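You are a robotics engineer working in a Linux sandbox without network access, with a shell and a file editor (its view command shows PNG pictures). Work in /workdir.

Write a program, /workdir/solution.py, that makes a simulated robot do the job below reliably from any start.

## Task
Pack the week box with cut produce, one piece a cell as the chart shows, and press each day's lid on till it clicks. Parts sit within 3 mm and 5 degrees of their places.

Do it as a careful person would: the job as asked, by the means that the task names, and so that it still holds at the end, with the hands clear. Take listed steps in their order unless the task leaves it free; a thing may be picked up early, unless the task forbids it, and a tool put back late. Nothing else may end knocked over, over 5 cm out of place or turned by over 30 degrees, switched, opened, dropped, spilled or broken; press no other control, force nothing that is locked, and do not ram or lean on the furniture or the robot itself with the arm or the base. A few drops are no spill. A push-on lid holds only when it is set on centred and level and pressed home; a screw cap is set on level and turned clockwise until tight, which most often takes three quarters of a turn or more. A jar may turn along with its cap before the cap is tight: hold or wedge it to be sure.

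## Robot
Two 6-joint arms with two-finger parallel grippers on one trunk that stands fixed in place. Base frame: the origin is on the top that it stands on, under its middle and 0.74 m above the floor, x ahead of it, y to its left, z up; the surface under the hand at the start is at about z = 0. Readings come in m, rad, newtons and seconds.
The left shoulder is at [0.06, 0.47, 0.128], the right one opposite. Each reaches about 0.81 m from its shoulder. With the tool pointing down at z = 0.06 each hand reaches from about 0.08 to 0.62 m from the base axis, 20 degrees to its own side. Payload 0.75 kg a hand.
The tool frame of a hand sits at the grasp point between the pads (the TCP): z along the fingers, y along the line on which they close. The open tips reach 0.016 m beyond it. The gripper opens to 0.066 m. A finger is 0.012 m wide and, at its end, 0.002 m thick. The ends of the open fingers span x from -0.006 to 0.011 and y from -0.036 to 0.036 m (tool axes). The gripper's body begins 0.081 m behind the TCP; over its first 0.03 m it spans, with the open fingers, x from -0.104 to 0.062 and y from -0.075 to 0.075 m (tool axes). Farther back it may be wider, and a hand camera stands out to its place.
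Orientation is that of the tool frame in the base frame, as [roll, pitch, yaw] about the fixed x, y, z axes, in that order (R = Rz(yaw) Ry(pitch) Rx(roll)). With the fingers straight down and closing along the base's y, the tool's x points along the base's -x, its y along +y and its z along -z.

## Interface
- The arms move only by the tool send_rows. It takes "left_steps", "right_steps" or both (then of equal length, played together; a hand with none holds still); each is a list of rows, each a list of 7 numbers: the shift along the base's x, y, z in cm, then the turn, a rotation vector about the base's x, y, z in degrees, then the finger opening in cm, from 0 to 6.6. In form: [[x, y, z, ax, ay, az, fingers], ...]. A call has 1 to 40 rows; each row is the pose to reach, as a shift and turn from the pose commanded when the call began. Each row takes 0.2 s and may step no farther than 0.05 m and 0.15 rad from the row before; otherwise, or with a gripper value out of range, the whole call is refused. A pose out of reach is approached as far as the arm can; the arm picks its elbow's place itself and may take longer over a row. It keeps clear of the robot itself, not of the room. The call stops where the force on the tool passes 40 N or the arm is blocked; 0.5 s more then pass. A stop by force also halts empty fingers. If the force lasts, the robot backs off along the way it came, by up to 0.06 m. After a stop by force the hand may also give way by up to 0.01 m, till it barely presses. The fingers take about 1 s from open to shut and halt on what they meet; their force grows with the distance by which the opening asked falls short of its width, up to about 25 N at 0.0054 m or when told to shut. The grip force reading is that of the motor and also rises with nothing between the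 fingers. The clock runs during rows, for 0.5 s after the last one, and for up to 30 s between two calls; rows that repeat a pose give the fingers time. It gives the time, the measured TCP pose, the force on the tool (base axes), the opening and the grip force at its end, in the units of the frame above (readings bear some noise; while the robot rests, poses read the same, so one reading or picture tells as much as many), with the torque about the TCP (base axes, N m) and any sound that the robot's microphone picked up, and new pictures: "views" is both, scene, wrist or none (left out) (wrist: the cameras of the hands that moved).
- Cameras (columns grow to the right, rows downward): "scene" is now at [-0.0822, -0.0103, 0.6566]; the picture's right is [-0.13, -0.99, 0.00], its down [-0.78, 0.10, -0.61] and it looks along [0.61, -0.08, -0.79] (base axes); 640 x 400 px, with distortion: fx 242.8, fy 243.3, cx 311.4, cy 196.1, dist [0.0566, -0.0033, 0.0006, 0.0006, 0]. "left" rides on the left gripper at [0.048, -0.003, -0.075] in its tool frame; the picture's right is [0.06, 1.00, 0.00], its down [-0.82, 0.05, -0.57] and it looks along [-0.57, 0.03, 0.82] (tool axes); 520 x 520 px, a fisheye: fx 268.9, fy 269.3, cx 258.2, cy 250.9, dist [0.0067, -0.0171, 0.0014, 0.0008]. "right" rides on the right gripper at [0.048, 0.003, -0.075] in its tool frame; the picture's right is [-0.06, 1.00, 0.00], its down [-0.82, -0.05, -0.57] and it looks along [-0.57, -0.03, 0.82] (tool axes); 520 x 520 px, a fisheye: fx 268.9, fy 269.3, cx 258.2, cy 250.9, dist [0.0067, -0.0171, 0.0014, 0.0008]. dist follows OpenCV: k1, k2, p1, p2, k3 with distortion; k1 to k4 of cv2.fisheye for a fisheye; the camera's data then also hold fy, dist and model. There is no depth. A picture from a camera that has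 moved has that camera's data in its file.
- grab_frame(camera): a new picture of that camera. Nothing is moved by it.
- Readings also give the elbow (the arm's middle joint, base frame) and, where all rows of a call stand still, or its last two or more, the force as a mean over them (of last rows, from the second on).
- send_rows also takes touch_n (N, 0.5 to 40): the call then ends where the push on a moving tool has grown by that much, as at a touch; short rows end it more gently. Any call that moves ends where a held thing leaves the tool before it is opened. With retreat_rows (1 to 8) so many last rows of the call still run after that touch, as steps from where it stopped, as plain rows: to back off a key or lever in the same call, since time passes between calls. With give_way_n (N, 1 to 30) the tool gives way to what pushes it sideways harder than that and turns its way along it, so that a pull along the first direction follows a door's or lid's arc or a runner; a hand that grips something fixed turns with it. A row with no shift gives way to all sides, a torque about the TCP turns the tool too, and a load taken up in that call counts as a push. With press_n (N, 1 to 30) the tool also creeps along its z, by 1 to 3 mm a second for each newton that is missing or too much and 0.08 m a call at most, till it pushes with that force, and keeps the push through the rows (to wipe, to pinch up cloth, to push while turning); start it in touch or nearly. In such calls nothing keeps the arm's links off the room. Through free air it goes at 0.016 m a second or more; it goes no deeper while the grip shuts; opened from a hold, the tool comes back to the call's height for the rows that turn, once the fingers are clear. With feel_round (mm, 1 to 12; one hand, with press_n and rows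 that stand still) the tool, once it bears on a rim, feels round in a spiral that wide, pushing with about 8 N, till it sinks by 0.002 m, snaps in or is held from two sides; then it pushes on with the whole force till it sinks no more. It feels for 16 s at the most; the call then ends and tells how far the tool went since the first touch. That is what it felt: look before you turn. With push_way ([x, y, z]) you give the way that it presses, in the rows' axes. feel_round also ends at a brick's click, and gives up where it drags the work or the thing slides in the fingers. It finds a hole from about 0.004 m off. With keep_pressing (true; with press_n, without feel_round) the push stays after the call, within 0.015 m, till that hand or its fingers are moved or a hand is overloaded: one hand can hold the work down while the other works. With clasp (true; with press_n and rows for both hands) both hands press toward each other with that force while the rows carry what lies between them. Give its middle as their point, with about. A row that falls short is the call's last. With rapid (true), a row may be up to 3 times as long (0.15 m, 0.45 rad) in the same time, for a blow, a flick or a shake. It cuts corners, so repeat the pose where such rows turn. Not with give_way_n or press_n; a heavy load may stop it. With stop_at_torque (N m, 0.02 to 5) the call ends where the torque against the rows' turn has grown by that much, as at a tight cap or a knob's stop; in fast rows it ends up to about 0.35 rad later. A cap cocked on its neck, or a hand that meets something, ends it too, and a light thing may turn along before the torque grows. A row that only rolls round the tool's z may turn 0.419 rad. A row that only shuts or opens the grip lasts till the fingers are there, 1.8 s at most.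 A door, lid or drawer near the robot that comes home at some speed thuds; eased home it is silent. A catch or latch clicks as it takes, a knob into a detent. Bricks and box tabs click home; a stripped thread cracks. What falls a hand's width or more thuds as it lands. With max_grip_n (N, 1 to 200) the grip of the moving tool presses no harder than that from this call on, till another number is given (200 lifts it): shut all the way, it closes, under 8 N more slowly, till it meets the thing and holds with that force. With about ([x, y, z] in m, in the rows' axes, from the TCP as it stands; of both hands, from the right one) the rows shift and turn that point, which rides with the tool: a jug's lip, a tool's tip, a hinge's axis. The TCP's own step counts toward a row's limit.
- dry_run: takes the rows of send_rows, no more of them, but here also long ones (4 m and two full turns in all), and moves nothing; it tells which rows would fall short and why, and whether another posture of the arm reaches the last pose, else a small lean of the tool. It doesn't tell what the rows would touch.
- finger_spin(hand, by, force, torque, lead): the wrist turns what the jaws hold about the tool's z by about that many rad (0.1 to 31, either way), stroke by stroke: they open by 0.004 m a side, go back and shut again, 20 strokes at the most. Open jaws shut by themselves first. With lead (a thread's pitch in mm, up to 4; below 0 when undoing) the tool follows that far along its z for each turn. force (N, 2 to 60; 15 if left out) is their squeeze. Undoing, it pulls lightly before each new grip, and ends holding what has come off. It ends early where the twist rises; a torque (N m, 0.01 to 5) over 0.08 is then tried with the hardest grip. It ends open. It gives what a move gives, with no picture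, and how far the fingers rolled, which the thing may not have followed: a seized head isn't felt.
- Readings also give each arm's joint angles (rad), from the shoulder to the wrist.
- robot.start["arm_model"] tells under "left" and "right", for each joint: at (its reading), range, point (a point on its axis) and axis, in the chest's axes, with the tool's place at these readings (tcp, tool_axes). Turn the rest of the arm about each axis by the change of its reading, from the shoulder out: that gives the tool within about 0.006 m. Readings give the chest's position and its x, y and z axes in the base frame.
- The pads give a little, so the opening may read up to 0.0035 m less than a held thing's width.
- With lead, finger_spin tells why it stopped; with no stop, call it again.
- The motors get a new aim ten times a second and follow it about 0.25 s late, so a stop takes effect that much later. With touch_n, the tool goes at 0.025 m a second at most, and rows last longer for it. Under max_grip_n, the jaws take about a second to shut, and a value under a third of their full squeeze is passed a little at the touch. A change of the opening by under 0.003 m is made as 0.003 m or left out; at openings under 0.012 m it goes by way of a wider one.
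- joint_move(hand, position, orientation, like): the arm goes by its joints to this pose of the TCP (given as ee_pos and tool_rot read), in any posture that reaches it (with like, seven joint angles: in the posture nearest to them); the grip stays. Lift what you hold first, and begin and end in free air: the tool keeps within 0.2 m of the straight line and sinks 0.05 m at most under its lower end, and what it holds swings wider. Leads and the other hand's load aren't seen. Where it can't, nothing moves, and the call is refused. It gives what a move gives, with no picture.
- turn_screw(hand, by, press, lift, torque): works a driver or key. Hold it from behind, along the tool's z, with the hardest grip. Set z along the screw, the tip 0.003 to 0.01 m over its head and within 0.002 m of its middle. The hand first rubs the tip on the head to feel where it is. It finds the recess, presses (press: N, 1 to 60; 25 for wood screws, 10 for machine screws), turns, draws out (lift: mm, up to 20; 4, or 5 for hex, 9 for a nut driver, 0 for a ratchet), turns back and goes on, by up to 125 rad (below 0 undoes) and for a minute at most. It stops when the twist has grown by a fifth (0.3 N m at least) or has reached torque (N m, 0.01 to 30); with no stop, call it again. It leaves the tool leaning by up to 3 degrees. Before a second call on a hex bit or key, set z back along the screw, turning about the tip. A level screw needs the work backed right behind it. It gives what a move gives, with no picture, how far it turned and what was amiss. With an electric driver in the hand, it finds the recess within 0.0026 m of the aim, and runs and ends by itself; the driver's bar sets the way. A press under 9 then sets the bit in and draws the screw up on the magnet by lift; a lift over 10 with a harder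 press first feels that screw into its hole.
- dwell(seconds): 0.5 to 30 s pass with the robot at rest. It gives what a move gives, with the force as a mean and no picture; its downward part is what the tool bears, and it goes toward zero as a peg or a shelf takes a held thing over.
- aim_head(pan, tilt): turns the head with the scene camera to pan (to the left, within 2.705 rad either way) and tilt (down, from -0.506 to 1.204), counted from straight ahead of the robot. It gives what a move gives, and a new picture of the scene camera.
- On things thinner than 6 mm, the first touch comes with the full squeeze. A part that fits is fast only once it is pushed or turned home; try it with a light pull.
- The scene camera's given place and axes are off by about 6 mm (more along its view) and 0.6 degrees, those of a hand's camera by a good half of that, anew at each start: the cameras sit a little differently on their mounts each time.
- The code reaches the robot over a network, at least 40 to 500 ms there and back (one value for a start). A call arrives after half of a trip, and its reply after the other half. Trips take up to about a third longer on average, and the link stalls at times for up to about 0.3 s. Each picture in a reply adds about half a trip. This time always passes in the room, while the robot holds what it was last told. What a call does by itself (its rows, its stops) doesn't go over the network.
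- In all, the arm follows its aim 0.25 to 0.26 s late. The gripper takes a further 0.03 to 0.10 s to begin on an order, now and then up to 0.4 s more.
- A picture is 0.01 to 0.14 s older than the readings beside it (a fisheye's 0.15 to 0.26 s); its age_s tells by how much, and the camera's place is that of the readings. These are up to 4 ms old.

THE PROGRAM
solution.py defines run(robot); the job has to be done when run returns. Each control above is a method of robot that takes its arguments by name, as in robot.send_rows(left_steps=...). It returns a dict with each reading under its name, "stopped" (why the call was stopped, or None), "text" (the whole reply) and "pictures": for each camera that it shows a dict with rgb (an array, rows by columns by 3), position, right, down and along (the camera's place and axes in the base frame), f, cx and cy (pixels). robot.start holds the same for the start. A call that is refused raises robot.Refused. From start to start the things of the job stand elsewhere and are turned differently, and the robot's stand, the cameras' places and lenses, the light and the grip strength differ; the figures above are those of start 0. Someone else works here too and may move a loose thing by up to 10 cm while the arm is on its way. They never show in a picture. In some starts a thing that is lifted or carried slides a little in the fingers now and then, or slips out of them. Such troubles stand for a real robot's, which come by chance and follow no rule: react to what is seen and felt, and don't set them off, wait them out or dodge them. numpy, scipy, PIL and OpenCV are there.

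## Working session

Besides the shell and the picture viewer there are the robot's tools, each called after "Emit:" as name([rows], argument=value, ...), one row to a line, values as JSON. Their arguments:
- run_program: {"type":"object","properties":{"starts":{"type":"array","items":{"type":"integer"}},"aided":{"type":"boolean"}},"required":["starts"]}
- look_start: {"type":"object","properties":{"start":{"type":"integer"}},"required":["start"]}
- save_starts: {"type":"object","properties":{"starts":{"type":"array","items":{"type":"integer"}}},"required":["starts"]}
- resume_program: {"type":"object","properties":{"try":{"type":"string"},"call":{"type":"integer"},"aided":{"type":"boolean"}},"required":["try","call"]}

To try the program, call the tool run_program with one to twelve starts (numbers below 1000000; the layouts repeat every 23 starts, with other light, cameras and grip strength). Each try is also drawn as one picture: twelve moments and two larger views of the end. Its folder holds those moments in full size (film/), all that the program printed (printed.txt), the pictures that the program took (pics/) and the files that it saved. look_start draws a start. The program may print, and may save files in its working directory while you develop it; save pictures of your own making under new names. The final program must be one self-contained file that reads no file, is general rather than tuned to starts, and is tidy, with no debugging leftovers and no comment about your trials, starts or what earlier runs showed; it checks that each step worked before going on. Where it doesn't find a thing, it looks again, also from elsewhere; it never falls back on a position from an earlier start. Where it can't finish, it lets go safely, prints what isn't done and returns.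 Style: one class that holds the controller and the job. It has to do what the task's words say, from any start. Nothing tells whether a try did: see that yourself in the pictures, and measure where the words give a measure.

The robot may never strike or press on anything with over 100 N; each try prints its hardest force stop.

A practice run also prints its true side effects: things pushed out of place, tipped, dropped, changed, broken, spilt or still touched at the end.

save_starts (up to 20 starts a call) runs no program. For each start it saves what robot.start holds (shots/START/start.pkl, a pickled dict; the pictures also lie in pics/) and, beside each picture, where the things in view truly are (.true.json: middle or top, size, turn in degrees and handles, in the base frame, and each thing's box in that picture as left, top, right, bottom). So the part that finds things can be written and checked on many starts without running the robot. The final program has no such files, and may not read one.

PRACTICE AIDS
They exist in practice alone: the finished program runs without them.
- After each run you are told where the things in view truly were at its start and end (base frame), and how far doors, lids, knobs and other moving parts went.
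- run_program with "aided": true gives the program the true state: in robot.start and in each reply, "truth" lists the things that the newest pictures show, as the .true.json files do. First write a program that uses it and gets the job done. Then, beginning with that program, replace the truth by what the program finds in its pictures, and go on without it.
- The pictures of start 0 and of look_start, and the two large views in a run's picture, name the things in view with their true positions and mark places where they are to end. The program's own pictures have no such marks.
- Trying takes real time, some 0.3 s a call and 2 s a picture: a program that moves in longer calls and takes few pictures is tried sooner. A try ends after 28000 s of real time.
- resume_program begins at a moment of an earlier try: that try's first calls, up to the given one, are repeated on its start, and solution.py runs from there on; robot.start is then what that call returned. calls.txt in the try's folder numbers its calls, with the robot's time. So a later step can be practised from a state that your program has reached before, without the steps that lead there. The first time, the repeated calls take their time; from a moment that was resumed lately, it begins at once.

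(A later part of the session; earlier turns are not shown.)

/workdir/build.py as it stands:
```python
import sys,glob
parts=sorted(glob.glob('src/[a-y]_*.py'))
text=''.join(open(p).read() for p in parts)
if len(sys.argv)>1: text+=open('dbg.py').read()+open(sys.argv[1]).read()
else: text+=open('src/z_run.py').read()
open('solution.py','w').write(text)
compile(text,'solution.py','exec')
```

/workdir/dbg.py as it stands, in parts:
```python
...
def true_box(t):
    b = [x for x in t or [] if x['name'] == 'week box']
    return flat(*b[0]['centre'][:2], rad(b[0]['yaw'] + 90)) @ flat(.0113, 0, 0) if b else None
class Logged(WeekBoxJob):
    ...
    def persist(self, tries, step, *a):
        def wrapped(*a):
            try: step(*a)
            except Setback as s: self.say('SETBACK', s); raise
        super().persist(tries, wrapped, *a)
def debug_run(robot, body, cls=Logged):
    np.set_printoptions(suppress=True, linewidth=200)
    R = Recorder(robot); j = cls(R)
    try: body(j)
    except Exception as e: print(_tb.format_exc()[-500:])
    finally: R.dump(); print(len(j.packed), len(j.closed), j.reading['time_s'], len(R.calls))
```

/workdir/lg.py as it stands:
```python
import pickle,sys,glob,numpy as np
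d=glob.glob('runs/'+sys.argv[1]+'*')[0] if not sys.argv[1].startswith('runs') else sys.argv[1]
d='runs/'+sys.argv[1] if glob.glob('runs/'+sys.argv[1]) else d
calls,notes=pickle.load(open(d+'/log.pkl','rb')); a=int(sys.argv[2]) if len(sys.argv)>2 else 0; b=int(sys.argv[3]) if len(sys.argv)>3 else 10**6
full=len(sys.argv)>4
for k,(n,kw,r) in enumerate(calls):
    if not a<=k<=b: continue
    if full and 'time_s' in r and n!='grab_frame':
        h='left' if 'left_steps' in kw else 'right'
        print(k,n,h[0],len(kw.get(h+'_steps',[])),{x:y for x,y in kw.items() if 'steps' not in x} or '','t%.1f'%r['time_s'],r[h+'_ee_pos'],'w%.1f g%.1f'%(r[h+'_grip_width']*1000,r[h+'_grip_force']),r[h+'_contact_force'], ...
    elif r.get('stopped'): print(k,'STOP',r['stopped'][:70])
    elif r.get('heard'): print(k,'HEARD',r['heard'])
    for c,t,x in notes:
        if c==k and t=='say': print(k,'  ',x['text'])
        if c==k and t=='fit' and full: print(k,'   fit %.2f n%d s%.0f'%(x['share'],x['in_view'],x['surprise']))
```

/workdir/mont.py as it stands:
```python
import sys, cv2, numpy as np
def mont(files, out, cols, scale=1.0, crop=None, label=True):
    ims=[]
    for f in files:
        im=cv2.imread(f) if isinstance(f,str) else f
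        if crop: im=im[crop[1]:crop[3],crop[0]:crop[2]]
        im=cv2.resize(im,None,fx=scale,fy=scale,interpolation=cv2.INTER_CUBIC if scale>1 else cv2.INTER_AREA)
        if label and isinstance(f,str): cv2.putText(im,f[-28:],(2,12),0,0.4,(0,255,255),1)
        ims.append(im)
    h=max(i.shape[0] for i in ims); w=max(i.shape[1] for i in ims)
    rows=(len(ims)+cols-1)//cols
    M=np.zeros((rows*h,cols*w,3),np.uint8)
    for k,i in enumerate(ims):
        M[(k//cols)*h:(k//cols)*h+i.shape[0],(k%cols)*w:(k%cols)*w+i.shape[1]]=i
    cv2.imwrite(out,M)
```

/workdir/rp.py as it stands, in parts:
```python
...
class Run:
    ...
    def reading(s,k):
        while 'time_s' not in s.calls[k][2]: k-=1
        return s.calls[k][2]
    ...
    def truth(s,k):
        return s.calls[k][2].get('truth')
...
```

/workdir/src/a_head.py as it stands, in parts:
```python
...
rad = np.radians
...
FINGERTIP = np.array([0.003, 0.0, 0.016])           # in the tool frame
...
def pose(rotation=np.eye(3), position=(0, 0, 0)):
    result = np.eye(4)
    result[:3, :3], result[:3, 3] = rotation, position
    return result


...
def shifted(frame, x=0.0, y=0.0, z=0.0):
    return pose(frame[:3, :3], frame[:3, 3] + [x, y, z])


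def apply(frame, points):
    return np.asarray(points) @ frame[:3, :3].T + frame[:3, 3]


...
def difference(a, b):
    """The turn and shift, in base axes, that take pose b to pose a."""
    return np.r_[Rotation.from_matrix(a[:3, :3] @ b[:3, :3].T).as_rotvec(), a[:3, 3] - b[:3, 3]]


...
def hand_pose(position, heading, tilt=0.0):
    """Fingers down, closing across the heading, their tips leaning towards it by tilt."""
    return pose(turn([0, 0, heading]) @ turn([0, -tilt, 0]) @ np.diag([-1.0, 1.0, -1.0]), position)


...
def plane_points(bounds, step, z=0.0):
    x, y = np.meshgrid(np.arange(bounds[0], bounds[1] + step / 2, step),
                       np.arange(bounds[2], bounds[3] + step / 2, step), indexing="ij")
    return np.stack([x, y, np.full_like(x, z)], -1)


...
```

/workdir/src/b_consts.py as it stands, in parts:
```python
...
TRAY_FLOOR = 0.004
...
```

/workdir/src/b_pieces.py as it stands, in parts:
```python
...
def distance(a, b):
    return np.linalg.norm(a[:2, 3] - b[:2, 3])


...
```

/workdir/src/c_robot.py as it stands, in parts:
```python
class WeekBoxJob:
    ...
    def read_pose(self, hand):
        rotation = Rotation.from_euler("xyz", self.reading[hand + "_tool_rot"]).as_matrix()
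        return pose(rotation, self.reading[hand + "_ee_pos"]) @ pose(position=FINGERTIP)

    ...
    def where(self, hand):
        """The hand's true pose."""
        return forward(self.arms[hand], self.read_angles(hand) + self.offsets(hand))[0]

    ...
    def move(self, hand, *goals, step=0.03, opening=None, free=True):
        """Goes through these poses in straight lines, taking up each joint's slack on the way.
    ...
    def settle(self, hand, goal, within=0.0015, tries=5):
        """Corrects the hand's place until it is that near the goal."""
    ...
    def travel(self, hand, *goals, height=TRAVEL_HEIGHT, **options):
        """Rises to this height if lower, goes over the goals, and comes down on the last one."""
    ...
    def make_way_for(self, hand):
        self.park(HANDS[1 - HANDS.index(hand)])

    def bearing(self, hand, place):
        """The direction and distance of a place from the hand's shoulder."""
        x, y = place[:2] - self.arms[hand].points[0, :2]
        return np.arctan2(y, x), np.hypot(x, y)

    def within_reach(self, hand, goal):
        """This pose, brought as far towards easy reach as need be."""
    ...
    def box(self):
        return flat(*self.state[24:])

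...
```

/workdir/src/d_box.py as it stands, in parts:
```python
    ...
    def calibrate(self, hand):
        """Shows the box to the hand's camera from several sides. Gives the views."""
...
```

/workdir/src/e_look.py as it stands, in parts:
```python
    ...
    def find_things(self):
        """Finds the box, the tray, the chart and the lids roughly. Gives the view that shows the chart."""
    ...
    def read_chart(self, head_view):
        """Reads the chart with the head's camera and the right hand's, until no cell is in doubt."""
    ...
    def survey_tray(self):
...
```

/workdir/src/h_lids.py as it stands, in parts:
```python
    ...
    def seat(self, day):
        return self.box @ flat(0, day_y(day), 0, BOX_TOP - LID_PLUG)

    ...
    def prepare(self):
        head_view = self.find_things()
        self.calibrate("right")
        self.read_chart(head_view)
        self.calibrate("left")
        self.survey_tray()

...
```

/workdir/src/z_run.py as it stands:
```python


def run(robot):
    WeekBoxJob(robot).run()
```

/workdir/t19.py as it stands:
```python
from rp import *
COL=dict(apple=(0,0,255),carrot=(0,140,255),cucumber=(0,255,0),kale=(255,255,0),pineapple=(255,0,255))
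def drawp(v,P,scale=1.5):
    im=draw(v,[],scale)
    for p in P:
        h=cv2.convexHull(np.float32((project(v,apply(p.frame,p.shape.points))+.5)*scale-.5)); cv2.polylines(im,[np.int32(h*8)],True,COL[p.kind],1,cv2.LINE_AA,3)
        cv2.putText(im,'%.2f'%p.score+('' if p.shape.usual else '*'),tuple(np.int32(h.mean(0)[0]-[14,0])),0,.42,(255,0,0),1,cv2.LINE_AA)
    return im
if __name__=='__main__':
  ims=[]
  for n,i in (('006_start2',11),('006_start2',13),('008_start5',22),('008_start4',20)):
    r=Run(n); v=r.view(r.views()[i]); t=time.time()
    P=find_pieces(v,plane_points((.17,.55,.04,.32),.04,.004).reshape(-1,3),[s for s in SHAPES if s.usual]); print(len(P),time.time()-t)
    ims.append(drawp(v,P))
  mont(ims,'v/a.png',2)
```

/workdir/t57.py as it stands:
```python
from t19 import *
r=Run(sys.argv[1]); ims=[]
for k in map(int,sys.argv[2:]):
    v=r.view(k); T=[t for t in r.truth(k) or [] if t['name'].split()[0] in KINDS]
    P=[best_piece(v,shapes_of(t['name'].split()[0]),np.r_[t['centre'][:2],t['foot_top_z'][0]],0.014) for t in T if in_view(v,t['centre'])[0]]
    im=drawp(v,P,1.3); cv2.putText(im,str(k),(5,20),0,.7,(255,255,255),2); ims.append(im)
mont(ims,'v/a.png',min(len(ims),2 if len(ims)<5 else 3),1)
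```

View /workdir/runs/021_start53/film.png

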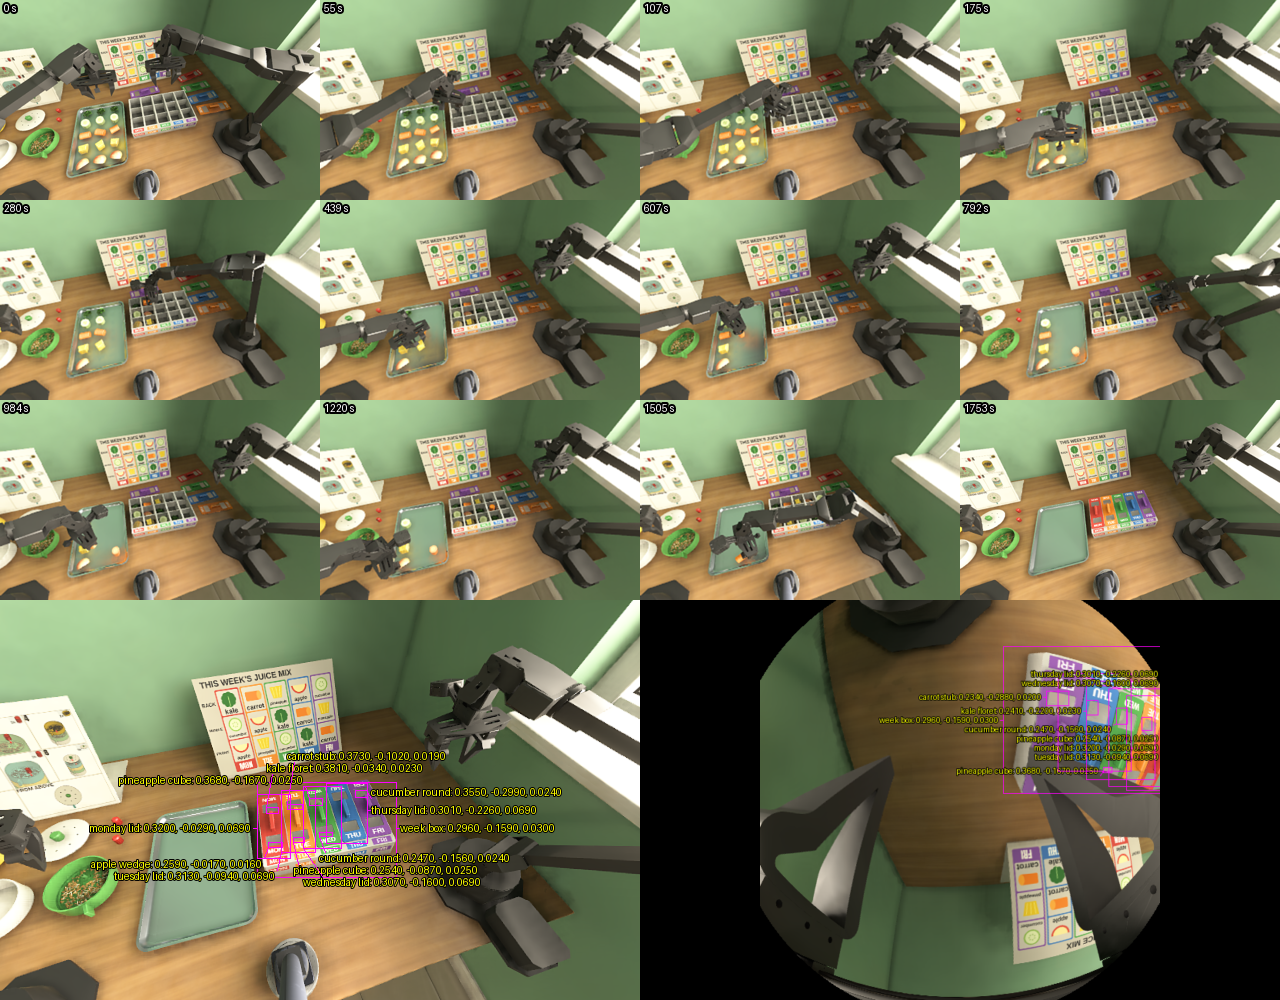

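```bash
cd /workdir && cat > e10.py <<'E'
def run(robot):
    def body(j):
        j.prepare(); h='left'
        P=np.array([p.frame[:3,3] for p in j.pieces])
        G=apply(j.tray,plane_points((-.1,.1,-.06,.06),.004,TRAY_FLOOR).reshape(-1,3)); G=G[G[:,0]<.33]
        g=G[np.argmax(np.linalg.norm(G[:,None]-P,axis=2).min(1))]
        goal=hand_pose(g,j.bearing(h,g)[0]); key=round(j.box[1,3],2); mode=MODES[np.argmin([abs(j.box[0,3]-x)+abs(j.box[1,3]-y) for x,y in BOXES])]
        j.travel(h,shifted(goal,z=.06),opening=0.004)
        F=lambda: j.reading[h+'_contact_force']
        def show(t): print(t,(1000*(j.where(h)[:3,3]-g)).round(1),F())
        if mode=='touch':
            send=j.send
            for tn in (8,12,16,20):
                j.move(h,shifted(goal,z=.06)); j.settle(h,shifted(goal,z=.06))
                j.send=lambda hand,c: send(hand,c,touch_n=tn)
                try: j.move(h,shifted(goal,z=.01),step=.008,free=False); show('free %d'%tn)
                except Setback as s: show('false stop %d'%tn)
                try: j.move(h,shifted(goal,z=-.03),step=.008,free=False); show('no stop')
                except Setback as s: show('stop'); print(j.reading['stopped'][:110])
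                j.send=send
        elif mode=='ram':
            try: j.move(h,shifted(goal,z=-.05),step=.008,free=False)
            except Setback as s: print(j.reading['stopped'][:110])
        else:
            j.move(h,goal,step=.008,free=False)
            while F()[2]<mode:
                j.send(h,[shifted(j.arms[h].command,z=-.003)]*2)
            show('static'); j.robot.dwell(seconds=3)
        j.move(h,shifted(goal,z=.12))
    debug_run(robot,body)
MODES=['touch','ram',33]
E
python3 - <<'E'
from rp import *
B=[true_box(Run('021_start%d'%s).calls[0][2]['truth'])[:2,3].round(3).tolist() for s in (53,54,57)]
print(B); open('e10.py','a').write('BOXES=%s\n'%B)
E
python3 build.py e10.py
```

```text
[[0.307, -0.16], [0.306, -0.142], [0.308, -0.156]]
```

Emit:
run_program(starts=[53,54,57], aided=true)

```text
start 53: the program ran to its end; ended at 89 s after 40 calls; force stops 1, the hardest at 40 N; side effects: week pan broken; week pan is still touched; picture: runs/022_start53/film.png
truly, at the start (base frame, m): week box middle [0.296, -0.159, 0.03], turned -95.0 degrees; kale floret middle [0.417, 0.23, 0.023], turned -89.0 degrees; cucumber round middle [0.352, 0.235, 0.024], turned -73.0 degrees; apple wedge middle [0.161, 0.25, 0.018], turned -72.0 degrees; carrot stub middle [0.289, 0.238, 0.019], turned -94.0 degrees; apple wedge middle [0.156, 0.177, 0.018], turned -113.0 degrees; pineapple cube middle [0.227, 0.242, 0.025], turned -94.0 degrees; pineapple cube middle [0.22, 0.171, 0.025], turned -70.0 degrees; kale floret middle [0.412, 0.159, 0.023], turned -95.0 degrees; cucumber round middle [0.348, 0.163, 0.024], turned -108.0 degrees; apple wedge middle [0.152, 0.106, 0.018], turned -113.0 degrees; carrot stub middle [0.283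, 0.168, 0.019], turned -115.0 degrees; kale floret middle [0.406, 0.085, 0.023], turned -112.0 degrees; cucumber round middle [0.341, 0.091, 0.024], turned -74.0 degrees; pineapple cube middle [0.213, 0.103, 0.025], turned -109.0 degrees; carrot stub middle [0.279, 0.098, 0.019], turned -74.0 degrees
truly, at the end (base frame, m): week box middle [0.296, -0.159, 0.03], turned -95.0 degrees; kale floret middle [0.419, 0.228, 0.022], turned -89.0 degrees; cucumber round middle [0.353, 0.233, 0.023], turned -73.0 degrees; apple wedge middle [0.162, 0.248, 0.017], turned -72.0 degrees; carrot stub middle [0.29, 0.236, 0.018], turned -94.0 degrees; apple wedge middle [0.157, 0.174, 0.017], turned -112.0 degrees; pineapple cube middle [0.228, 0.24, 0.024], turned -94.0 degrees; pineapple cube middle [0.222, 0.169, 0.024], turned -70.0 degrees; kale floret middle [0.412, 0.159, 0.023], turned -95.0 degrees; cucumber round middle [0.35, 0.161, 0.023], turned -108.0 degrees; apple wedge middle [0.154, 0.103, 0.017], turned -113.0 degrees; carrot stub middle [0.285, 0.166, 0.018], turned -115.0 degrees; kale floret middle [0.406, 0.085, 0.023], turned -112.0 degrees; cucumber round middle [0.343, 0.089, 0.023], turned -74.0 degrees; pineapple cube middle [0.215, 0.101, 0.024], turned -109.0 degrees; carrot stub middle [0.28, 0.095, 0.018], turned -74.0 degrees
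Traceback (most recent call last):
  File "solution.py", line 1783, in debug_run
    try: body(j)
         ~~~~^^^
  File "solution.py", line 1812, in body
    j.send(h,[shifted(j.arms[h].command,z=-.003)]*2)
    ~~~~~~^^^^^^^^^^^^^^^^^^^^^^^^^^^^^^^^^^^^^^^^^^
  File "solution.py", line 865, in send
    raise Setback(self.reading["stopped"].split(";")[0])
<run_path>.Setback: stopped in row 2 (left hand): the force on the tool passed its limit at 40 N (the readings are from after the stop)

0 0 88.5 41

start 54: the program ran to its end; ended at 83 s after 35 calls; force stops 1, the hardest at 45 N; side effects: week pan broken; picture: runs/022_start54/film.png
truly, at the start (base frame, m): week box middle [0.295, -0.142, 0.03], turned -92.0 degrees; kale floret middle [0.479, 0.258, 0.023], turned -81.0 degrees; cucumber round middle [0.413, 0.254, 0.024], turned -65.0 degrees; apple wedge middle [0.222, 0.242, 0.018], turned -64.0 degrees; carrot stub middle [0.351, 0.248, 0.019], turned -86.0 degrees; apple wedge middle [0.227, 0.168, 0.018], turned -104.0 degrees; pineapple cube middle [0.288, 0.243, 0.025], turned -86.0 degrees; pineapple cube middle [0.292, 0.172, 0.025], turned -62.0 degrees; kale floret middle [0.483, 0.187, 0.023], turned -87.0 degrees; cucumber round middle [0.42, 0.182, 0.024], turned -100.0 degrees; apple wedge middle [0.234, 0.097, 0.018], turned -105.0 degrees; carrot stub middle [0.355, 0.177, 0.019], turned -107.0 degrees; kale floret middle [0.488, 0.113, 0.023], turned -104.0 degrees; cucumber round middle [0.423, 0.11, 0.024], turned -66.0 degrees; pineapple cube middle [0.294, 0.103, 0.025], turned -101.0 degrees; carrot stub middle [0.36, 0.107, 0.019], turned -66.0 degrees
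truly, at the end (base frame, m): week box middle [0.295, -0.142, 0.03], turned -92.0 degrees; kale floret middle [0.479, 0.257, 0.022], turned -81.0 degrees; cucumber round middle [0.414, 0.254, 0.023], turned -65.0 degrees; apple wedge middle [0.222, 0.241, 0.017], turned -64.0 degrees; carrot stub middle [0.351, 0.247, 0.019], turned -86.0 degrees; apple wedge middle [0.227, 0.168, 0.017], turned -104.0 degrees; pineapple cube middle [0.288, 0.243, 0.024], turned -86.0 degrees; pineapple cube middle [0.292, 0.172, 0.024], turned -62.0 degrees; kale floret middle [0.484, 0.186, 0.022], turned -87.0 degrees; cucumber round middle [0.42, 0.182, 0.023], turned -100.0 degrees; apple wedge middle [0.234, 0.097, 0.017], turned -105.0 degrees; carrot stub middle [0.355, 0.177, 0.019], turned -107.0 degrees; kale floret middle [0.488, 0.113, 0.023], turned -104.0 degrees; cucumber round middle [0.423, 0.109, 0.023], turned -66.0 degrees; pineapple cube middle [0.294, 0.103, 0.024], turned -101.0 degrees; carrot stub middle [0.36, 0.107, 0.019], turned -66.0 degrees
stopped in row 11 (left hand): the force on the tool passed its limit at 45 N (the readings are from after the
0 0 83.1 36

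start 57: the program ran to its end; ended at 123 s after 52 calls; force stops 0; side effects: none; picture: runs/022_start57/film.png
truly, at the start (base frame, m): week box middle [0.297, -0.156, 0.03], turned -88.0 degrees; kale floret middle [0.408, 0.26, 0.023], turned -82.0 degrees; cucumber round middle [0.342, 0.257, 0.024], turned -66.0 degrees; apple wedge middle [0.151, 0.248, 0.018], turned -65.0 degrees; carrot stub middle [0.279, 0.252, 0.019], turned -87.0 degrees; apple wedge middle [0.155, 0.175, 0.018], turned -105.0 degrees; pineapple cube middle [0.217, 0.248, 0.025], turned -87.0 degrees; pineapple cube middle [0.22, 0.177, 0.025], turned -63.0 degrees; kale floret middle [0.411, 0.188, 0.023], turned -88.0 degrees; cucumber round middle [0.348, 0.185, 0.024], turned -101.0 degrees; apple wedge middle [0.16, 0.103, 0.018], turned -106.0 degrees; carrot stub middle [0.282, 0.181, 0.019], turned -108.0 degrees; kale floret middle [0.414, 0.115, 0.023], turned -105.0 degrees; cucumber round middle [0.349, 0.113, 0.024], turned -67.0 degrees; pineapple cube middle [0.221, 0.108, 0.025], turned -102.0 degrees; carrot stub middle [0.286, 0.111, 0.019], turned -67.0 degrees
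truly, at the end (base frame, m): week box middle [0.297, -0.156, 0.03], turned -88.0 degrees; kale floret middle [0.408, 0.26, 0.023], turned -82.0 degrees; cucumber round middle [0.342, 0.257, 0.023], turned -66.0 degrees; apple wedge middle [0.151, 0.248, 0.017], turned -65.0 degrees; carrot stub middle [0.279, 0.252, 0.019], turned -87.0 degrees; apple wedge middle [0.155, 0.175, 0.017], turned -105.0 degrees; pineapple cube middle [0.217, 0.248, 0.024], turned -87.0 degrees; pineapple cube middle [0.22, 0.177, 0.024], turned -63.0 degrees; kale floret middle [0.411, 0.188, 0.023], turned -88.0 degrees; cucumber round middle [0.347, 0.185, 0.023], turned -101.0 degrees; apple wedge middle [0.16, 0.103, 0.017], turned -106.0 degrees; carrot stub middle [0.282, 0.181, 0.019], turned -108.0 degrees; kale floret middle [0.414, 0.115, 0.023], turned -105.0 degrees; cucumber round middle [0.349, 0.113, 0.023], turned -67.0 degrees; pineapple cube middle [0.221, 0.108, 0.024], turned -102.0 degrees; carrot stub middle [0.286, 0.111, 0.019], turned -67.0 degrees
free 8 [-1.1  1.5 10.2] [1.6, -0.3, -0.1]
stop [-0.6  1.3  0.7] [0.8, -1.7, 0.6]
stopped in row 3 (left hand): the force on the tool changed by as much as was asked; the commanded pose now li
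free 12 [-1.8  0.3 10.1] [-1.1, 0.3, -2.2]
stop [-1.5  0.3  0.7] [1.2, -1.2, 1.6]
stopped in row 3 (left hand): the force on the tool changed by as much as was asked; the commanded pose now li
free 16 [-0.1  1.2  8.8] [0.4, -0.3, -0.3]
stop [1.2 0.2 0.7] [1.0, -2.1, 0.9]
stopped in row 3 (left hand): the force on the tool changed by as much as was asked; the commanded pose now li
free 20 [ 0.3  0.7 11.2] [-1.1, 0.8, -1.5]
stop [0.6 0.3 0.5] [1.6, -1.9, 0.2]
stopped in row 4 (left hand): the force on the tool changed by as much as was asked; the commanded pose now li
0 0 122.9 53
```

```bash
cd /workdir && python3 - <<'E'
from rp import *
r=Run('022_start57')
for k,(n,kw,x) in enumerate(r.calls):
    if k>=33 and n=='send_rows':
        print(k,len(kw['left_steps']),np.round(kw['left_steps'][-1],2),kw.get('touch_n'),x['time_s'],x['left_ee_pos'],x['left_contact_force'],(x['stopped'] or '')[80:])
print(r.calls[37][2]['text'][:1200])
r=Run('022_start53')
for k,(n,kw,x) in enumerate(r.calls):
    if k>=33 and n=='send_rows': print(k,x['left_ee_pos'],x['left_contact_force'],x.get('heard'))
E
cat e6.py
```

```text
33 23 [ 1.61 -0.11  0.06  2.31 -4.86 89.6   6.6 ] None 81.5 [0.2932, 0.192, 0.2558] [1.6, -2.5, 1.3] 
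35 15 [  2.73   3.41 -17.64  -1.61   2.71 -44.53   0.4 ] None 87.3 [0.3176, 0.2298, 0.08] [-0.1, -0.2, -0.7] 
36 4 [ 0.12 -0.14 -0.02 -0.04 -0.02  0.11  0.4 ] None 88.7 [0.3195, 0.2278, 0.0792] [0.4, 0.2, -0.7] 
37 10 [ 0.01 -0.04 -5.02 -0.08  0.02 -0.1   0.4 ] 8 92.3 [0.3186, 0.2283, 0.0295] [1.6, -0.3, -0.1] 
38 9 [-0.02 -0.01 -4.03 -0.04  0.04 -0.08  0.4 ] 8 94.1 [0.319, 0.2281, 0.0199] [0.8, -1.7, 0.6] ked; the commanded pose now lies on the row's line, as far along as the tool got
39 5 [ 0.41 -0.51  6.03 -0.88 -0.82  0.47  0.4 ] None 95.7 [0.3212, 0.2245, 0.0788] [2.6, -3.5, -1.1] 
40 4 [-0.09  0.09  0.03  0.03  0.03 -0.02  0.4 ] None 97.1 [0.3204, 0.2255, 0.0793] [3.0, -0.6, 0.3] 
41 4 [ 0.02  0.03  0.01  0.06 -0.06 -0.04  0.4 ] None 98.6 [0.3204, 0.2256, 0.0794] [0.5, -0.3, -1.7] 
42 10 [-0.03  0.04 -5.02  0.11  0.11 -0.29  0.4 ] 12 102.1 [0.318, 0.2271, 0.0293] [-1.1, 0.3, -2.2] 
43 9 [-0.02 -0.02 -4.02 -0.06  0.05 -0.09  0.4 ] 12 103.9 [0.3181, 0.2272, 0.0198] [1.2, -1.2, 1.6] ked; the commanded pose now lies on the row's line, as far along as the tool got
44 5 [ 0.41 -0.25  6.08 -0.31 -0.79  0.17  0.4 ] None 105.5 [0.3203, 0.2269, 0.08] [-0.7, 0.6, 0.2] 
45 10 [-0.03 -0.02 -5.05 -0.01  0.12 -0.01  0.4 ] 16 109.1 [0.3196, 0.228, 0.0281] [0.4, -0.3, -0.3] 
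46 8 [-0.02 -0.02 -4.02 -0.05  0.05 -0.09  0.4 ] 16 110.8 [0.3208, 0.2271, 0.0198] [1.0, -2.1, 0.9] ked; the commanded pose now lies on the row's line, as far along as the tool got
47 5 [ 0.13 -0.23  6.06 -0.5  -0.49  0.14  0.4 ] None 112.5 [0.318, 0.2254, 0.0791] [3.4, -3.6, 0.6] 
48 4 [ 0.04  0.01  0.02 -0.01 -0.13 -0.49  0.4 ] None 113.9 [0.3186, 0.2254, 0.0807] [-0.1, 0.4, 0.1] 
49 4 [ 0.07  0.07 -0.06  0.1  -0.    0.05  0.4 ] None 115.5 [0.3198, 0.2272, 0.0789] [2.0, -1.5, -0.5] 
50 10 [-0.02 -0.03 -4.99 -0.15  0.07 -0.08  0.4 ] 20 118.9 [0.32, 0.2275, 0.0305] [-1.1, 0.8, -1.5] 
51 9 [-0.02 -0.02 -4.02 -0.06  0.06 -0.11  0.4 ] 20 120.8 [0.3202, 0.2271, 0.0197] [1.6, -1.9, 0.2] ked; the commanded pose now lies on the row's line, as far along as the tool got
52 7 [ 0.31 -0.13 12.08 -0.49 -0.87  0.36  0.4 ] None 122.9 [0.3207, 0.2283, 0.141] [-3.9, 4.3, -1.6] 
time_s: 92.3
left_ee_pos: [0.3186, 0.2283, 0.0295]
left_tool_rot: [3.129, -0.081, 2.351]
left_contact_force: [1.6, -0.3, -0.1]
left_wrist_torque: [0.11, 0.07, -0.02]
left_grip_width: 0.0032
left_grip_force: 0.1
left_joint angles: [0.759, 0.236, 0.0, 1.969, -0.016, 1.018, -0.023]
left_elbow: [0.1529, 0.3822, 0.406]
right_ee_pos: [0.2514, -0.4313, 0.2479]
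right_tool_rot: [-3.068, 0.037, -3.117]
right_contact_force: [0.3, -0.1, -0.5]
right_wrist_torque: [0.01, 0.02, 0.02]
right_grip_width: 0.0659
right_grip_force: 0.1
right_joint angles: [0.281, -0.553, 0.0, 2.014, -0.08, 1.663, 0.25]
right_elbow: [-0.043, -0.5, 0.415]
left joints allow a turn about the tool's z of: [2.967, -2.967]
chest position: [0.0, -0.0001, 0.128]
chest axes: [[1.0, 0.0, 0.0], [0.0, 1.0, 0.0], [0.0, 0.0, 1.0]]
head pan, tilt: [-0.108, 1.0]
33 [0.1851, 0.2167, 0.0828] [-0.3, 0.0, -0.6] None
34 [0.1873, 0.2161, 0.0225] [1.8, -2.6, -1.7] None
35 [0.1884, 0.2144, 0.0222] [1.3, -3.6, 1.6] None
36 [0.1887, 0.214, 0.0219] [-1.0, -0.7, 12.7] None
37 [0.189, 0.2134, 0.0217] [-1.3, 2.8, 20.1] None
38 [0.1893, 0.2129, 0.0215] [-2.8, 7.5, 25.4] None
39 [0.19, 0.2121, 0.0215] [-3.9, 9.5, 31.7] None
40 [0.1904, 0.2112, 0.0216] [-0.8, 0.4, 2.8] None
def run(robot):
    def body(j):
        hv=j.find_things(); j.calibrate('right'); j.read_chart(hv); j.lost_at=j.box[:3,3]
        for day in (0,1): j.persist(4,j.close,day)
        j.park('right')
        h='right'; A=hand_pose((0.1,-0.2,0.12),rad(60))
        def probe(tag):
            for k in range(2):
                j.move(h,shifted(A,.03,.03,.03),free=False); j.move(h,A,free=False)
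            print(tag,(1000*difference(j.where(h),A)).round(1))
        j.travel(h,A); j.set_fingers(h,0); j.settle(h,A); probe('before')
        try:
            j.move(h,at_height(A,0.004),free=False)
            for k in range(20): j.send(h,[shifted(j.arms[h].command,z=-.002*i) for i in (1,2,3)])
        except Setback as s: print(s, j.reading['right_ee_pos'])
        j.rise(h); probe('after stop')
        c=j.arms[h].command; j.reading=j.robot.joint_move(hand=h,position=c[:3,3].tolist(),orientation=Rotation.from_matrix(c[:3,:3]).as_euler('xyz').tolist(),like=j.reading['right_joint angles']); probe('after joint move')
        j.travel(h,hand_pose((0.2,-0.47,0.12),rad(90)))
        try: j.move(h,hand_pose((0.2,-0.47,0.045),rad(90)),free=False)
        except Setback as s: print(s)
        j.rise(h,.12); j.travel(h,A,free=False); probe('after short')
    debug_run(robot,body)
```

```bash
cd /workdir && cat > e11.py <<'E'
def run(robot):
    def body(j):
        hv=j.find_things(); mode=MODES[np.argmin([abs(j.box[0,3]-x)+abs(j.box[1,3]-y) for x,y in BOXES])]
        j.calibrate('right')
        if mode=='lid':
            j.read_chart(hv); j.lost_at=j.box[:3,3]; j.persist(4,j.close,3); h='right'
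            goal=j.seat(3)@hand_pose((0,0,0.028),0); j.travel(h,shifted(goal,z=.03),opening=0.004)
            try: j.move(h,shifted(goal,z=-.04),step=.008,free=False)
            except Setback as s: print(s)
            j.move(h,shifted(goal,z=.1)); return
        j.read_chart(hv); j.calibrate('left'); j.survey_tray()
        P=np.array([p.frame[:3,3] for p in j.pieces])
        for h in ('left','right'):
            j.make_way_for(h)
            G=apply(j.tray,plane_points((-.12,.1,-.06,.06),.004,TRAY_FLOOR).reshape(-1,3)); G=G[np.linalg.norm(G[:,None]-P,axis=2).min(1)>.043]
            g=min(G,key=lambda g:j.bearing(h,g)[1]); goal=j.within_reach(h,hand_pose(g,j.bearing(h,g)[0],rad(10*(h=='right')))); print(h,j.bearing(h,g),distance(goal,pose(position=g)))
            top=shifted(goal,z=.05); j.travel(h,top,opening=0.004); j.settle(h,top); arm=j.arms[h]; C=arm.command.copy()
            def probe(tag):
                out=[]
                for k in range(2):
                    j.send(h,[shifted(C,z=.03)]*3+[C]*3); out.append(j.read_pose(h)@pose(position=-FINGERTIP))
                print(tag,(1000*difference(out[1],C)).round(1)); return out[1]
            for tn in (8,14):
                m0=probe('before'); cmds=[shifted(C,z=-.008*k) for k in range(1,11)]
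                try: j.send(h,cmds,touch_n=tn); print('no stop')
                except Setback as s:
                    m1=arm.command; arm.command=shifted(C,z=m1[2,3]-C[2,3]); print(str(s)[:16],(1000*difference(m1,C)).round(1),j.reading[h+'_contact_force'])
            probe('after')
    debug_run(robot,body)
MODES=['touch','lid']
BOXES=[[0.307, -0.16], [0.306, -0.142]]
E
python3 build.py e11.py
```

```text
(no output)
```

Emit:
run_program(starts=[53,54])

```text
start 53: the program ran to its end; ended at 117 s after 51 calls; force stops 0; side effects: none; picture: runs/023_start53/film.png
truly, at the start (base frame, m): week box middle [0.296, -0.159, 0.03], turned -95.0 degrees; kale floret middle [0.417, 0.23, 0.023], turned -89.0 degrees; cucumber round middle [0.352, 0.235, 0.024], turned -73.0 degrees; apple wedge middle [0.161, 0.25, 0.018], turned -72.0 degrees; carrot stub middle [0.289, 0.238, 0.019], turned -94.0 degrees; apple wedge middle [0.156, 0.177, 0.018], turned -113.0 degrees; pineapple cube middle [0.227, 0.242, 0.025], turned -94.0 degrees; pineapple cube middle [0.22, 0.171, 0.025], turned -70.0 degrees; kale floret middle [0.412, 0.159, 0.023], turned -95.0 degrees; cucumber round middle [0.348, 0.163, 0.024], turned -108.0 degrees; apple wedge middle [0.152, 0.106, 0.018], turned -113.0 degrees; carrot stub middle [0.283, 0.168, 0.019], turned -115.0 degrees; kale floret middle [0.406, 0.085, 0.023], turned -112.0 degrees; cucumber round middle [0.341, 0.091, 0.024], turned -74.0 degrees; pineapple cube middle [0.213, 0.103, 0.025], turned -109.0 degrees; carrot stub middle [0.279, 0.098, 0.019], turned -74.0 degrees
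truly, at the end (base frame, m): week box middle [0.296, -0.159, 0.03], turned -95.0 degrees; kale floret middle [0.418, 0.23, 0.023], turned -89.0 degrees; cucumber round middle [0.352, 0.235, 0.023], turned -73.0 degrees; apple wedge middle [0.161, 0.25, 0.018], turned -72.0 degrees; carrot stub middle [0.289, 0.238, 0.019], turned -94.0 degrees; apple wedge middle [0.156, 0.177, 0.018], turned -113.0 degrees; pineapple cube middle [0.227, 0.242, 0.024], turned -94.0 degrees; pineapple cube middle [0.221, 0.171, 0.024], turned -70.0 degrees; kale floret middle [0.412, 0.159, 0.023], turned -95.0 degrees; cucumber round middle [0.349, 0.163, 0.023], turned -108.0 degrees; apple wedge middle [0.153, 0.105, 0.018], turned -113.0 degrees; carrot stub middle [0.283, 0.168, 0.019], turned -115.0 degrees; kale floret middle [0.406, 0.085, 0.023], turned -112.0 degrees; cucumber round middle [0.341, 0.091, 0.023], turned -74.0 degrees; pineapple cube middle [0.213, 0.103, 0.024], turned -109.0 degrees; carrot stub middle [0.279, 0.097, 0.019], turned -74.0 degrees
left (np.float64(-1.081531964349486), np.float64(0.2849957463404455)) 0.0
before [ 8.6  6.3 -1.4 -1.4  3.2  6. ]
stopped in row 8 [  5.2   4.2  -3.4  -1.3   2.8 -49.2] [1.5, -2.2, 0.5]
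before [  3.5   3.2 -10.4  -2.6   2.6   4.4]
stopped in row 8 [  8.5   8.5 -10.4  -2.5   4.  -49.1] [-1.7, 3.4, -0.5]
after [ 5.2  4.2 -5.4 -1.   1.9  1.8]
right (np.float64(1.365880411789195), np.float64(0.6257884206159061)) 0.014142995929020814
before [-67.6   9.3   7.8  -1.6  -5.9 -24.2]
stopped in row 2 [-62.7   8.8   5.8  -1.4  -5.9 -23. ] [-3.5, -15.9, -3.1]
83, in debug_run
    try: body(j)
         ~~~~^^^
  File "solution.py", line 1809, in body
    m0=probe('before'); cmds=[shifted(C,z=-.008*k) for k in range(1,11)]
  File "solution.py", line 1806, in probe
    j.send(h,[shifted(C,z=.03)]*3+[C]*3); out.append(j.read_pose(h)@pose(position=-FINGERTIP))
    ~~~~~~^^^^^^^^^^^^^^^^^^^^^^^^^^^^^^
  File "solution.py", line 868, in send
    raise Setback(f"the {hand} hand fell short of its aim")
<run_path>.Setback: the right hand fell short of its aim

0 0 117.4 52

start 54: the program ran to its end; ended at 85 s after 42 calls; force stops 1, the hardest at 58 N; side effects: none; picture: runs/023_start54/film.png
truly, at the start (base frame, m): week box middle [0.295, -0.142, 0.03], turned -92.0 degrees; kale floret middle [0.479, 0.258, 0.023], turned -81.0 degrees; cucumber round middle [0.413, 0.254, 0.024], turned -65.0 degrees; apple wedge middle [0.222, 0.242, 0.018], turned -64.0 degrees; carrot stub middle [0.351, 0.248, 0.019], turned -86.0 degrees; apple wedge middle [0.227, 0.168, 0.018], turned -104.0 degrees; pineapple cube middle [0.288, 0.243, 0.025], turned -86.0 degrees; pineapple cube middle [0.292, 0.172, 0.025], turned -62.0 degrees; kale floret middle [0.483, 0.187, 0.023], turned -87.0 degrees; cucumber round middle [0.42, 0.182, 0.024], turned -100.0 degrees; apple wedge middle [0.234, 0.097, 0.018], turned -105.0 degrees; carrot stub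 middle [0.355, 0.177, 0.019], turned -107.0 degrees; kale floret middle [0.488, 0.113, 0.023], turned -104.0 degrees; cucumber round middle [0.423, 0.11, 0.024], turned -66.0 degrees; pineapple cube middle [0.294, 0.103, 0.025], turned -101.0 degrees; carrot stub middle [0.36, 0.107, 0.019], turned -66.0 degrees
truly, at the end (base frame, m): week box middle [0.296, -0.142, 0.03], turned -92.0 degrees; kale floret middle [0.479, 0.258, 0.023], turned -81.0 degrees; cucumber round middle [0.413, 0.254, 0.024], turned -65.0 degrees; apple wedge middle [0.222, 0.242, 0.018], turned -64.0 degrees; carrot stub middle [0.351, 0.248, 0.019], turned -86.0 degrees; apple wedge middle [0.227, 0.168, 0.018], turned -104.0 degrees; pineapple cube middle [0.288, 0.243, 0.025], turned -86.0 degrees; pineapple cube middle [0.292, 0.172, 0.025], turned -62.0 degrees; kale floret middle [0.483, 0.187, 0.023], turned -87.0 degrees; cucumber round middle [0.42, 0.182, 0.024], turned -100.0 degrees; apple wedge middle [0.234, 0.097, 0.018], turned -105.0 degrees; carrot stub middle [0.355, 0.177, 0.019], turned -107.0 degrees; kale floret middle [0.488, 0.113, 0.023], turned -104.0 degrees; cucumber round middle [0.423, 0.11, 0.024], turned -66.0 degrees; pineapple cube middle [0.294, 0.103, 0.025], turned -101.0 degrees; carrot stub middle [0.36, 0.107, 0.019], turned -66.0 degrees
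stopped in row 8 (right hand): the force on the tool passed its limit at 58 N (the readings are from after the stop)
0 1 84.7 43
```

```bash
cd /workdir && python3 lg.py 021_start57 843 853 f | cut -c1-200; python3 - <<'E'
from rp import *
r=Run('021_start57')
for k in (372,374,376,379,845,853):
    print(k,[(t['centre'],t['foot_top_z']) for t in r.truth(k) or [] if t['name'].startswith('carrot') and t['centre'][1]>0])
for s in (46,48,52,53,55,56,57,58,59):
    r=Run('021_start%d'%s); out=[]
    for c,t,n in r.notes:
        if t=='say' and n['text'].startswith('pick') and 'apple' in n['text']:
            h=n['text'].split()[1]; F=[x[h+'_contact_force'] for m,kw,x in r.calls[c+1:c+8] if m=='send_rows']
            out.append((h[0],max(f[2] for f in F),int(max(np.linalg.norm(f) for f in F))))
    print(s,out)
E
python3 t57.py 021_start57 374 376 379 445 480 409
```

```text
843 send_rows r 22  t2028.5 [0.1932, -0.3606, 0.1758] w65.9 g0.1 [-0.9, -2.0, -1.8]  
844    fit 0.71 n887 s5
844    found [] missing ['carrot']
845 send_rows r 7  t2032.8 [0.1719, -0.3062, 0.1762] w65.9 g0.0 [0.8, 2.6, 1.5]  
846    fit 0.80 n714 s1
846    found [('carrot', 3, [0.178, -0.36, 0.0], 0.42)] missing []
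847 send_rows r 18  t2039.9 [0.1845, -0.3625, 0.094] w65.9 g0.0 [0.3, 0.9, -2.7]  
848    fit 0.59 n872 s5
848    look right carrot  0.45 off 6
848    pick right carrot [ 0.183 -0.362  0.008] h-85 t12 c16.4
849 send_rows r 29  t2047.1 [0.181, -0.3475, 0.0708] w54.7 g0.0 [2.0, 1.7, -0.5] stopped in row 23 (right hand): the force on the tool passed its limit at 45 N (the readings are from after the stop); 
849    SETBACK stopped in row 23 (right hand): the force on the tool passed its limit at 45 N (the readings are from after the stop)
850 send_rows r 7  t2049.2 [0.182, -0.343, 0.1147] w58.7 g0.0 [-0.1, 0.7, 2.9]  
851 send_rows r 10  t2053.2 [0.1897, -0.3447, 0.0928] w65.5 g0.1 [1.0, 2.5, -1.9]  
852    look right carrot none
852    SETBACK the carrot isn't where it was
853 send_rows r 6  t2055.6 [0.1905, -0.3438, 0.1193] w65.5 g0.1 [2.0, 2.1, 3.0]  
372 [([0.157, 0.078, 0.026], [0.0, 0.051])]
374 [([0.157, 0.078, 0.026], [0.0, 0.051])]
376 [([0.157, 0.078, 0.026], [0.0, 0.051])]
379 [([0.157, 0.078, 0.026], [0.0, 0.051])]
845 [([0.147, 0.063, 0.026], [0.0, 0.051])]
853 [([0.147, 0.063, 0.026], [0.0, 0.051])]
46 [('l', 6.3, 13), ('l', 0.7, 4), ('l', 10.5, 10), ('l', 14.0, 14), ('l', 0.4, 5), ('r', 2.1, 16), ('l', 7.6, 8), ('r', 2.4, 11), ('l', 0.3, 4), ('r', 1.0, 10)]
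48 [('l', 5.8, 6), ('l', -0.2, 5), ('r', 1.6, 13), ('l', -0.2, 7), ('r', 1.6, 13), ('l', 8.4, 8), ('r', 0.4, 15), ('l', 1.3, 5), ('l', 0.4, 5), ('r', 2.4, 9)]
52 [('l', 5.5, 5), ('l', 0.9, 10), ('l', 11.8, 12), ('l', -1.1, 4), ('r', 1.6, 14), ('l', 9.5, 9), ('r', 1.6, 14), ('l', 0.7, 8), ('r', 2.2, 11)]
53 [('l', 5.9, 7), ('l', -0.1, 10), ('r', 3.9, 11), ('l', 0.3, 7), ('r', 1.2, 6), ('l', 8.1, 9), ('r', 1.5, 20), ('l', 1.1, 3), ('r', 2.4, 17)]
55 [('r', 5.2, 9), ('r', -0.5, 12), ('r', 0.4, 13), ('r', 1.0, 10), ('l', 9.1, 9), ('r', 1.3, 9), ('l', 0.6, 6), ('r', 0.7, 9)]
56 [('l', 6.5, 6), ('l', 1.2, 9), ('l', 9.0, 9), ('l', 0.0, 5), ('r', 1.0, 5), ('l', 7.9, 7), ('r', 1.2, 13), ('l', -0.8, 8), ('r', 4.9, 12)]
57 [('l', 6.2, 6), ('l', 1.6, 11), ('r', 1.3, 11), ('l', 0.4, 6), ('r', 0.1, 3), ('l', 6.6, 6), ('r', 0.3, 12), ('l', 0.5, 4), ('r', 2.5, 13)]
58 [('l', 7.1, 7), ('l', 0.2, 14), ('r', 2.5, 8), ('l', 0.4, 5), ('r', 1.2, 8), ('l', 10.1, 10), ('r', 5.3, 9), ('l', -0.1, 4), ('r', 0.0, 9)]
59 [('l', 7.2, 9), ('l', 1.2, 4), ('r', 1.1, 11), ('l', 0.6, 8), ('r', -0.2, 8), ('l', 5.6, 6), ('r', 1.2, 14), ('l', 0.1, 6), ('r', 2.1, 15)]
```

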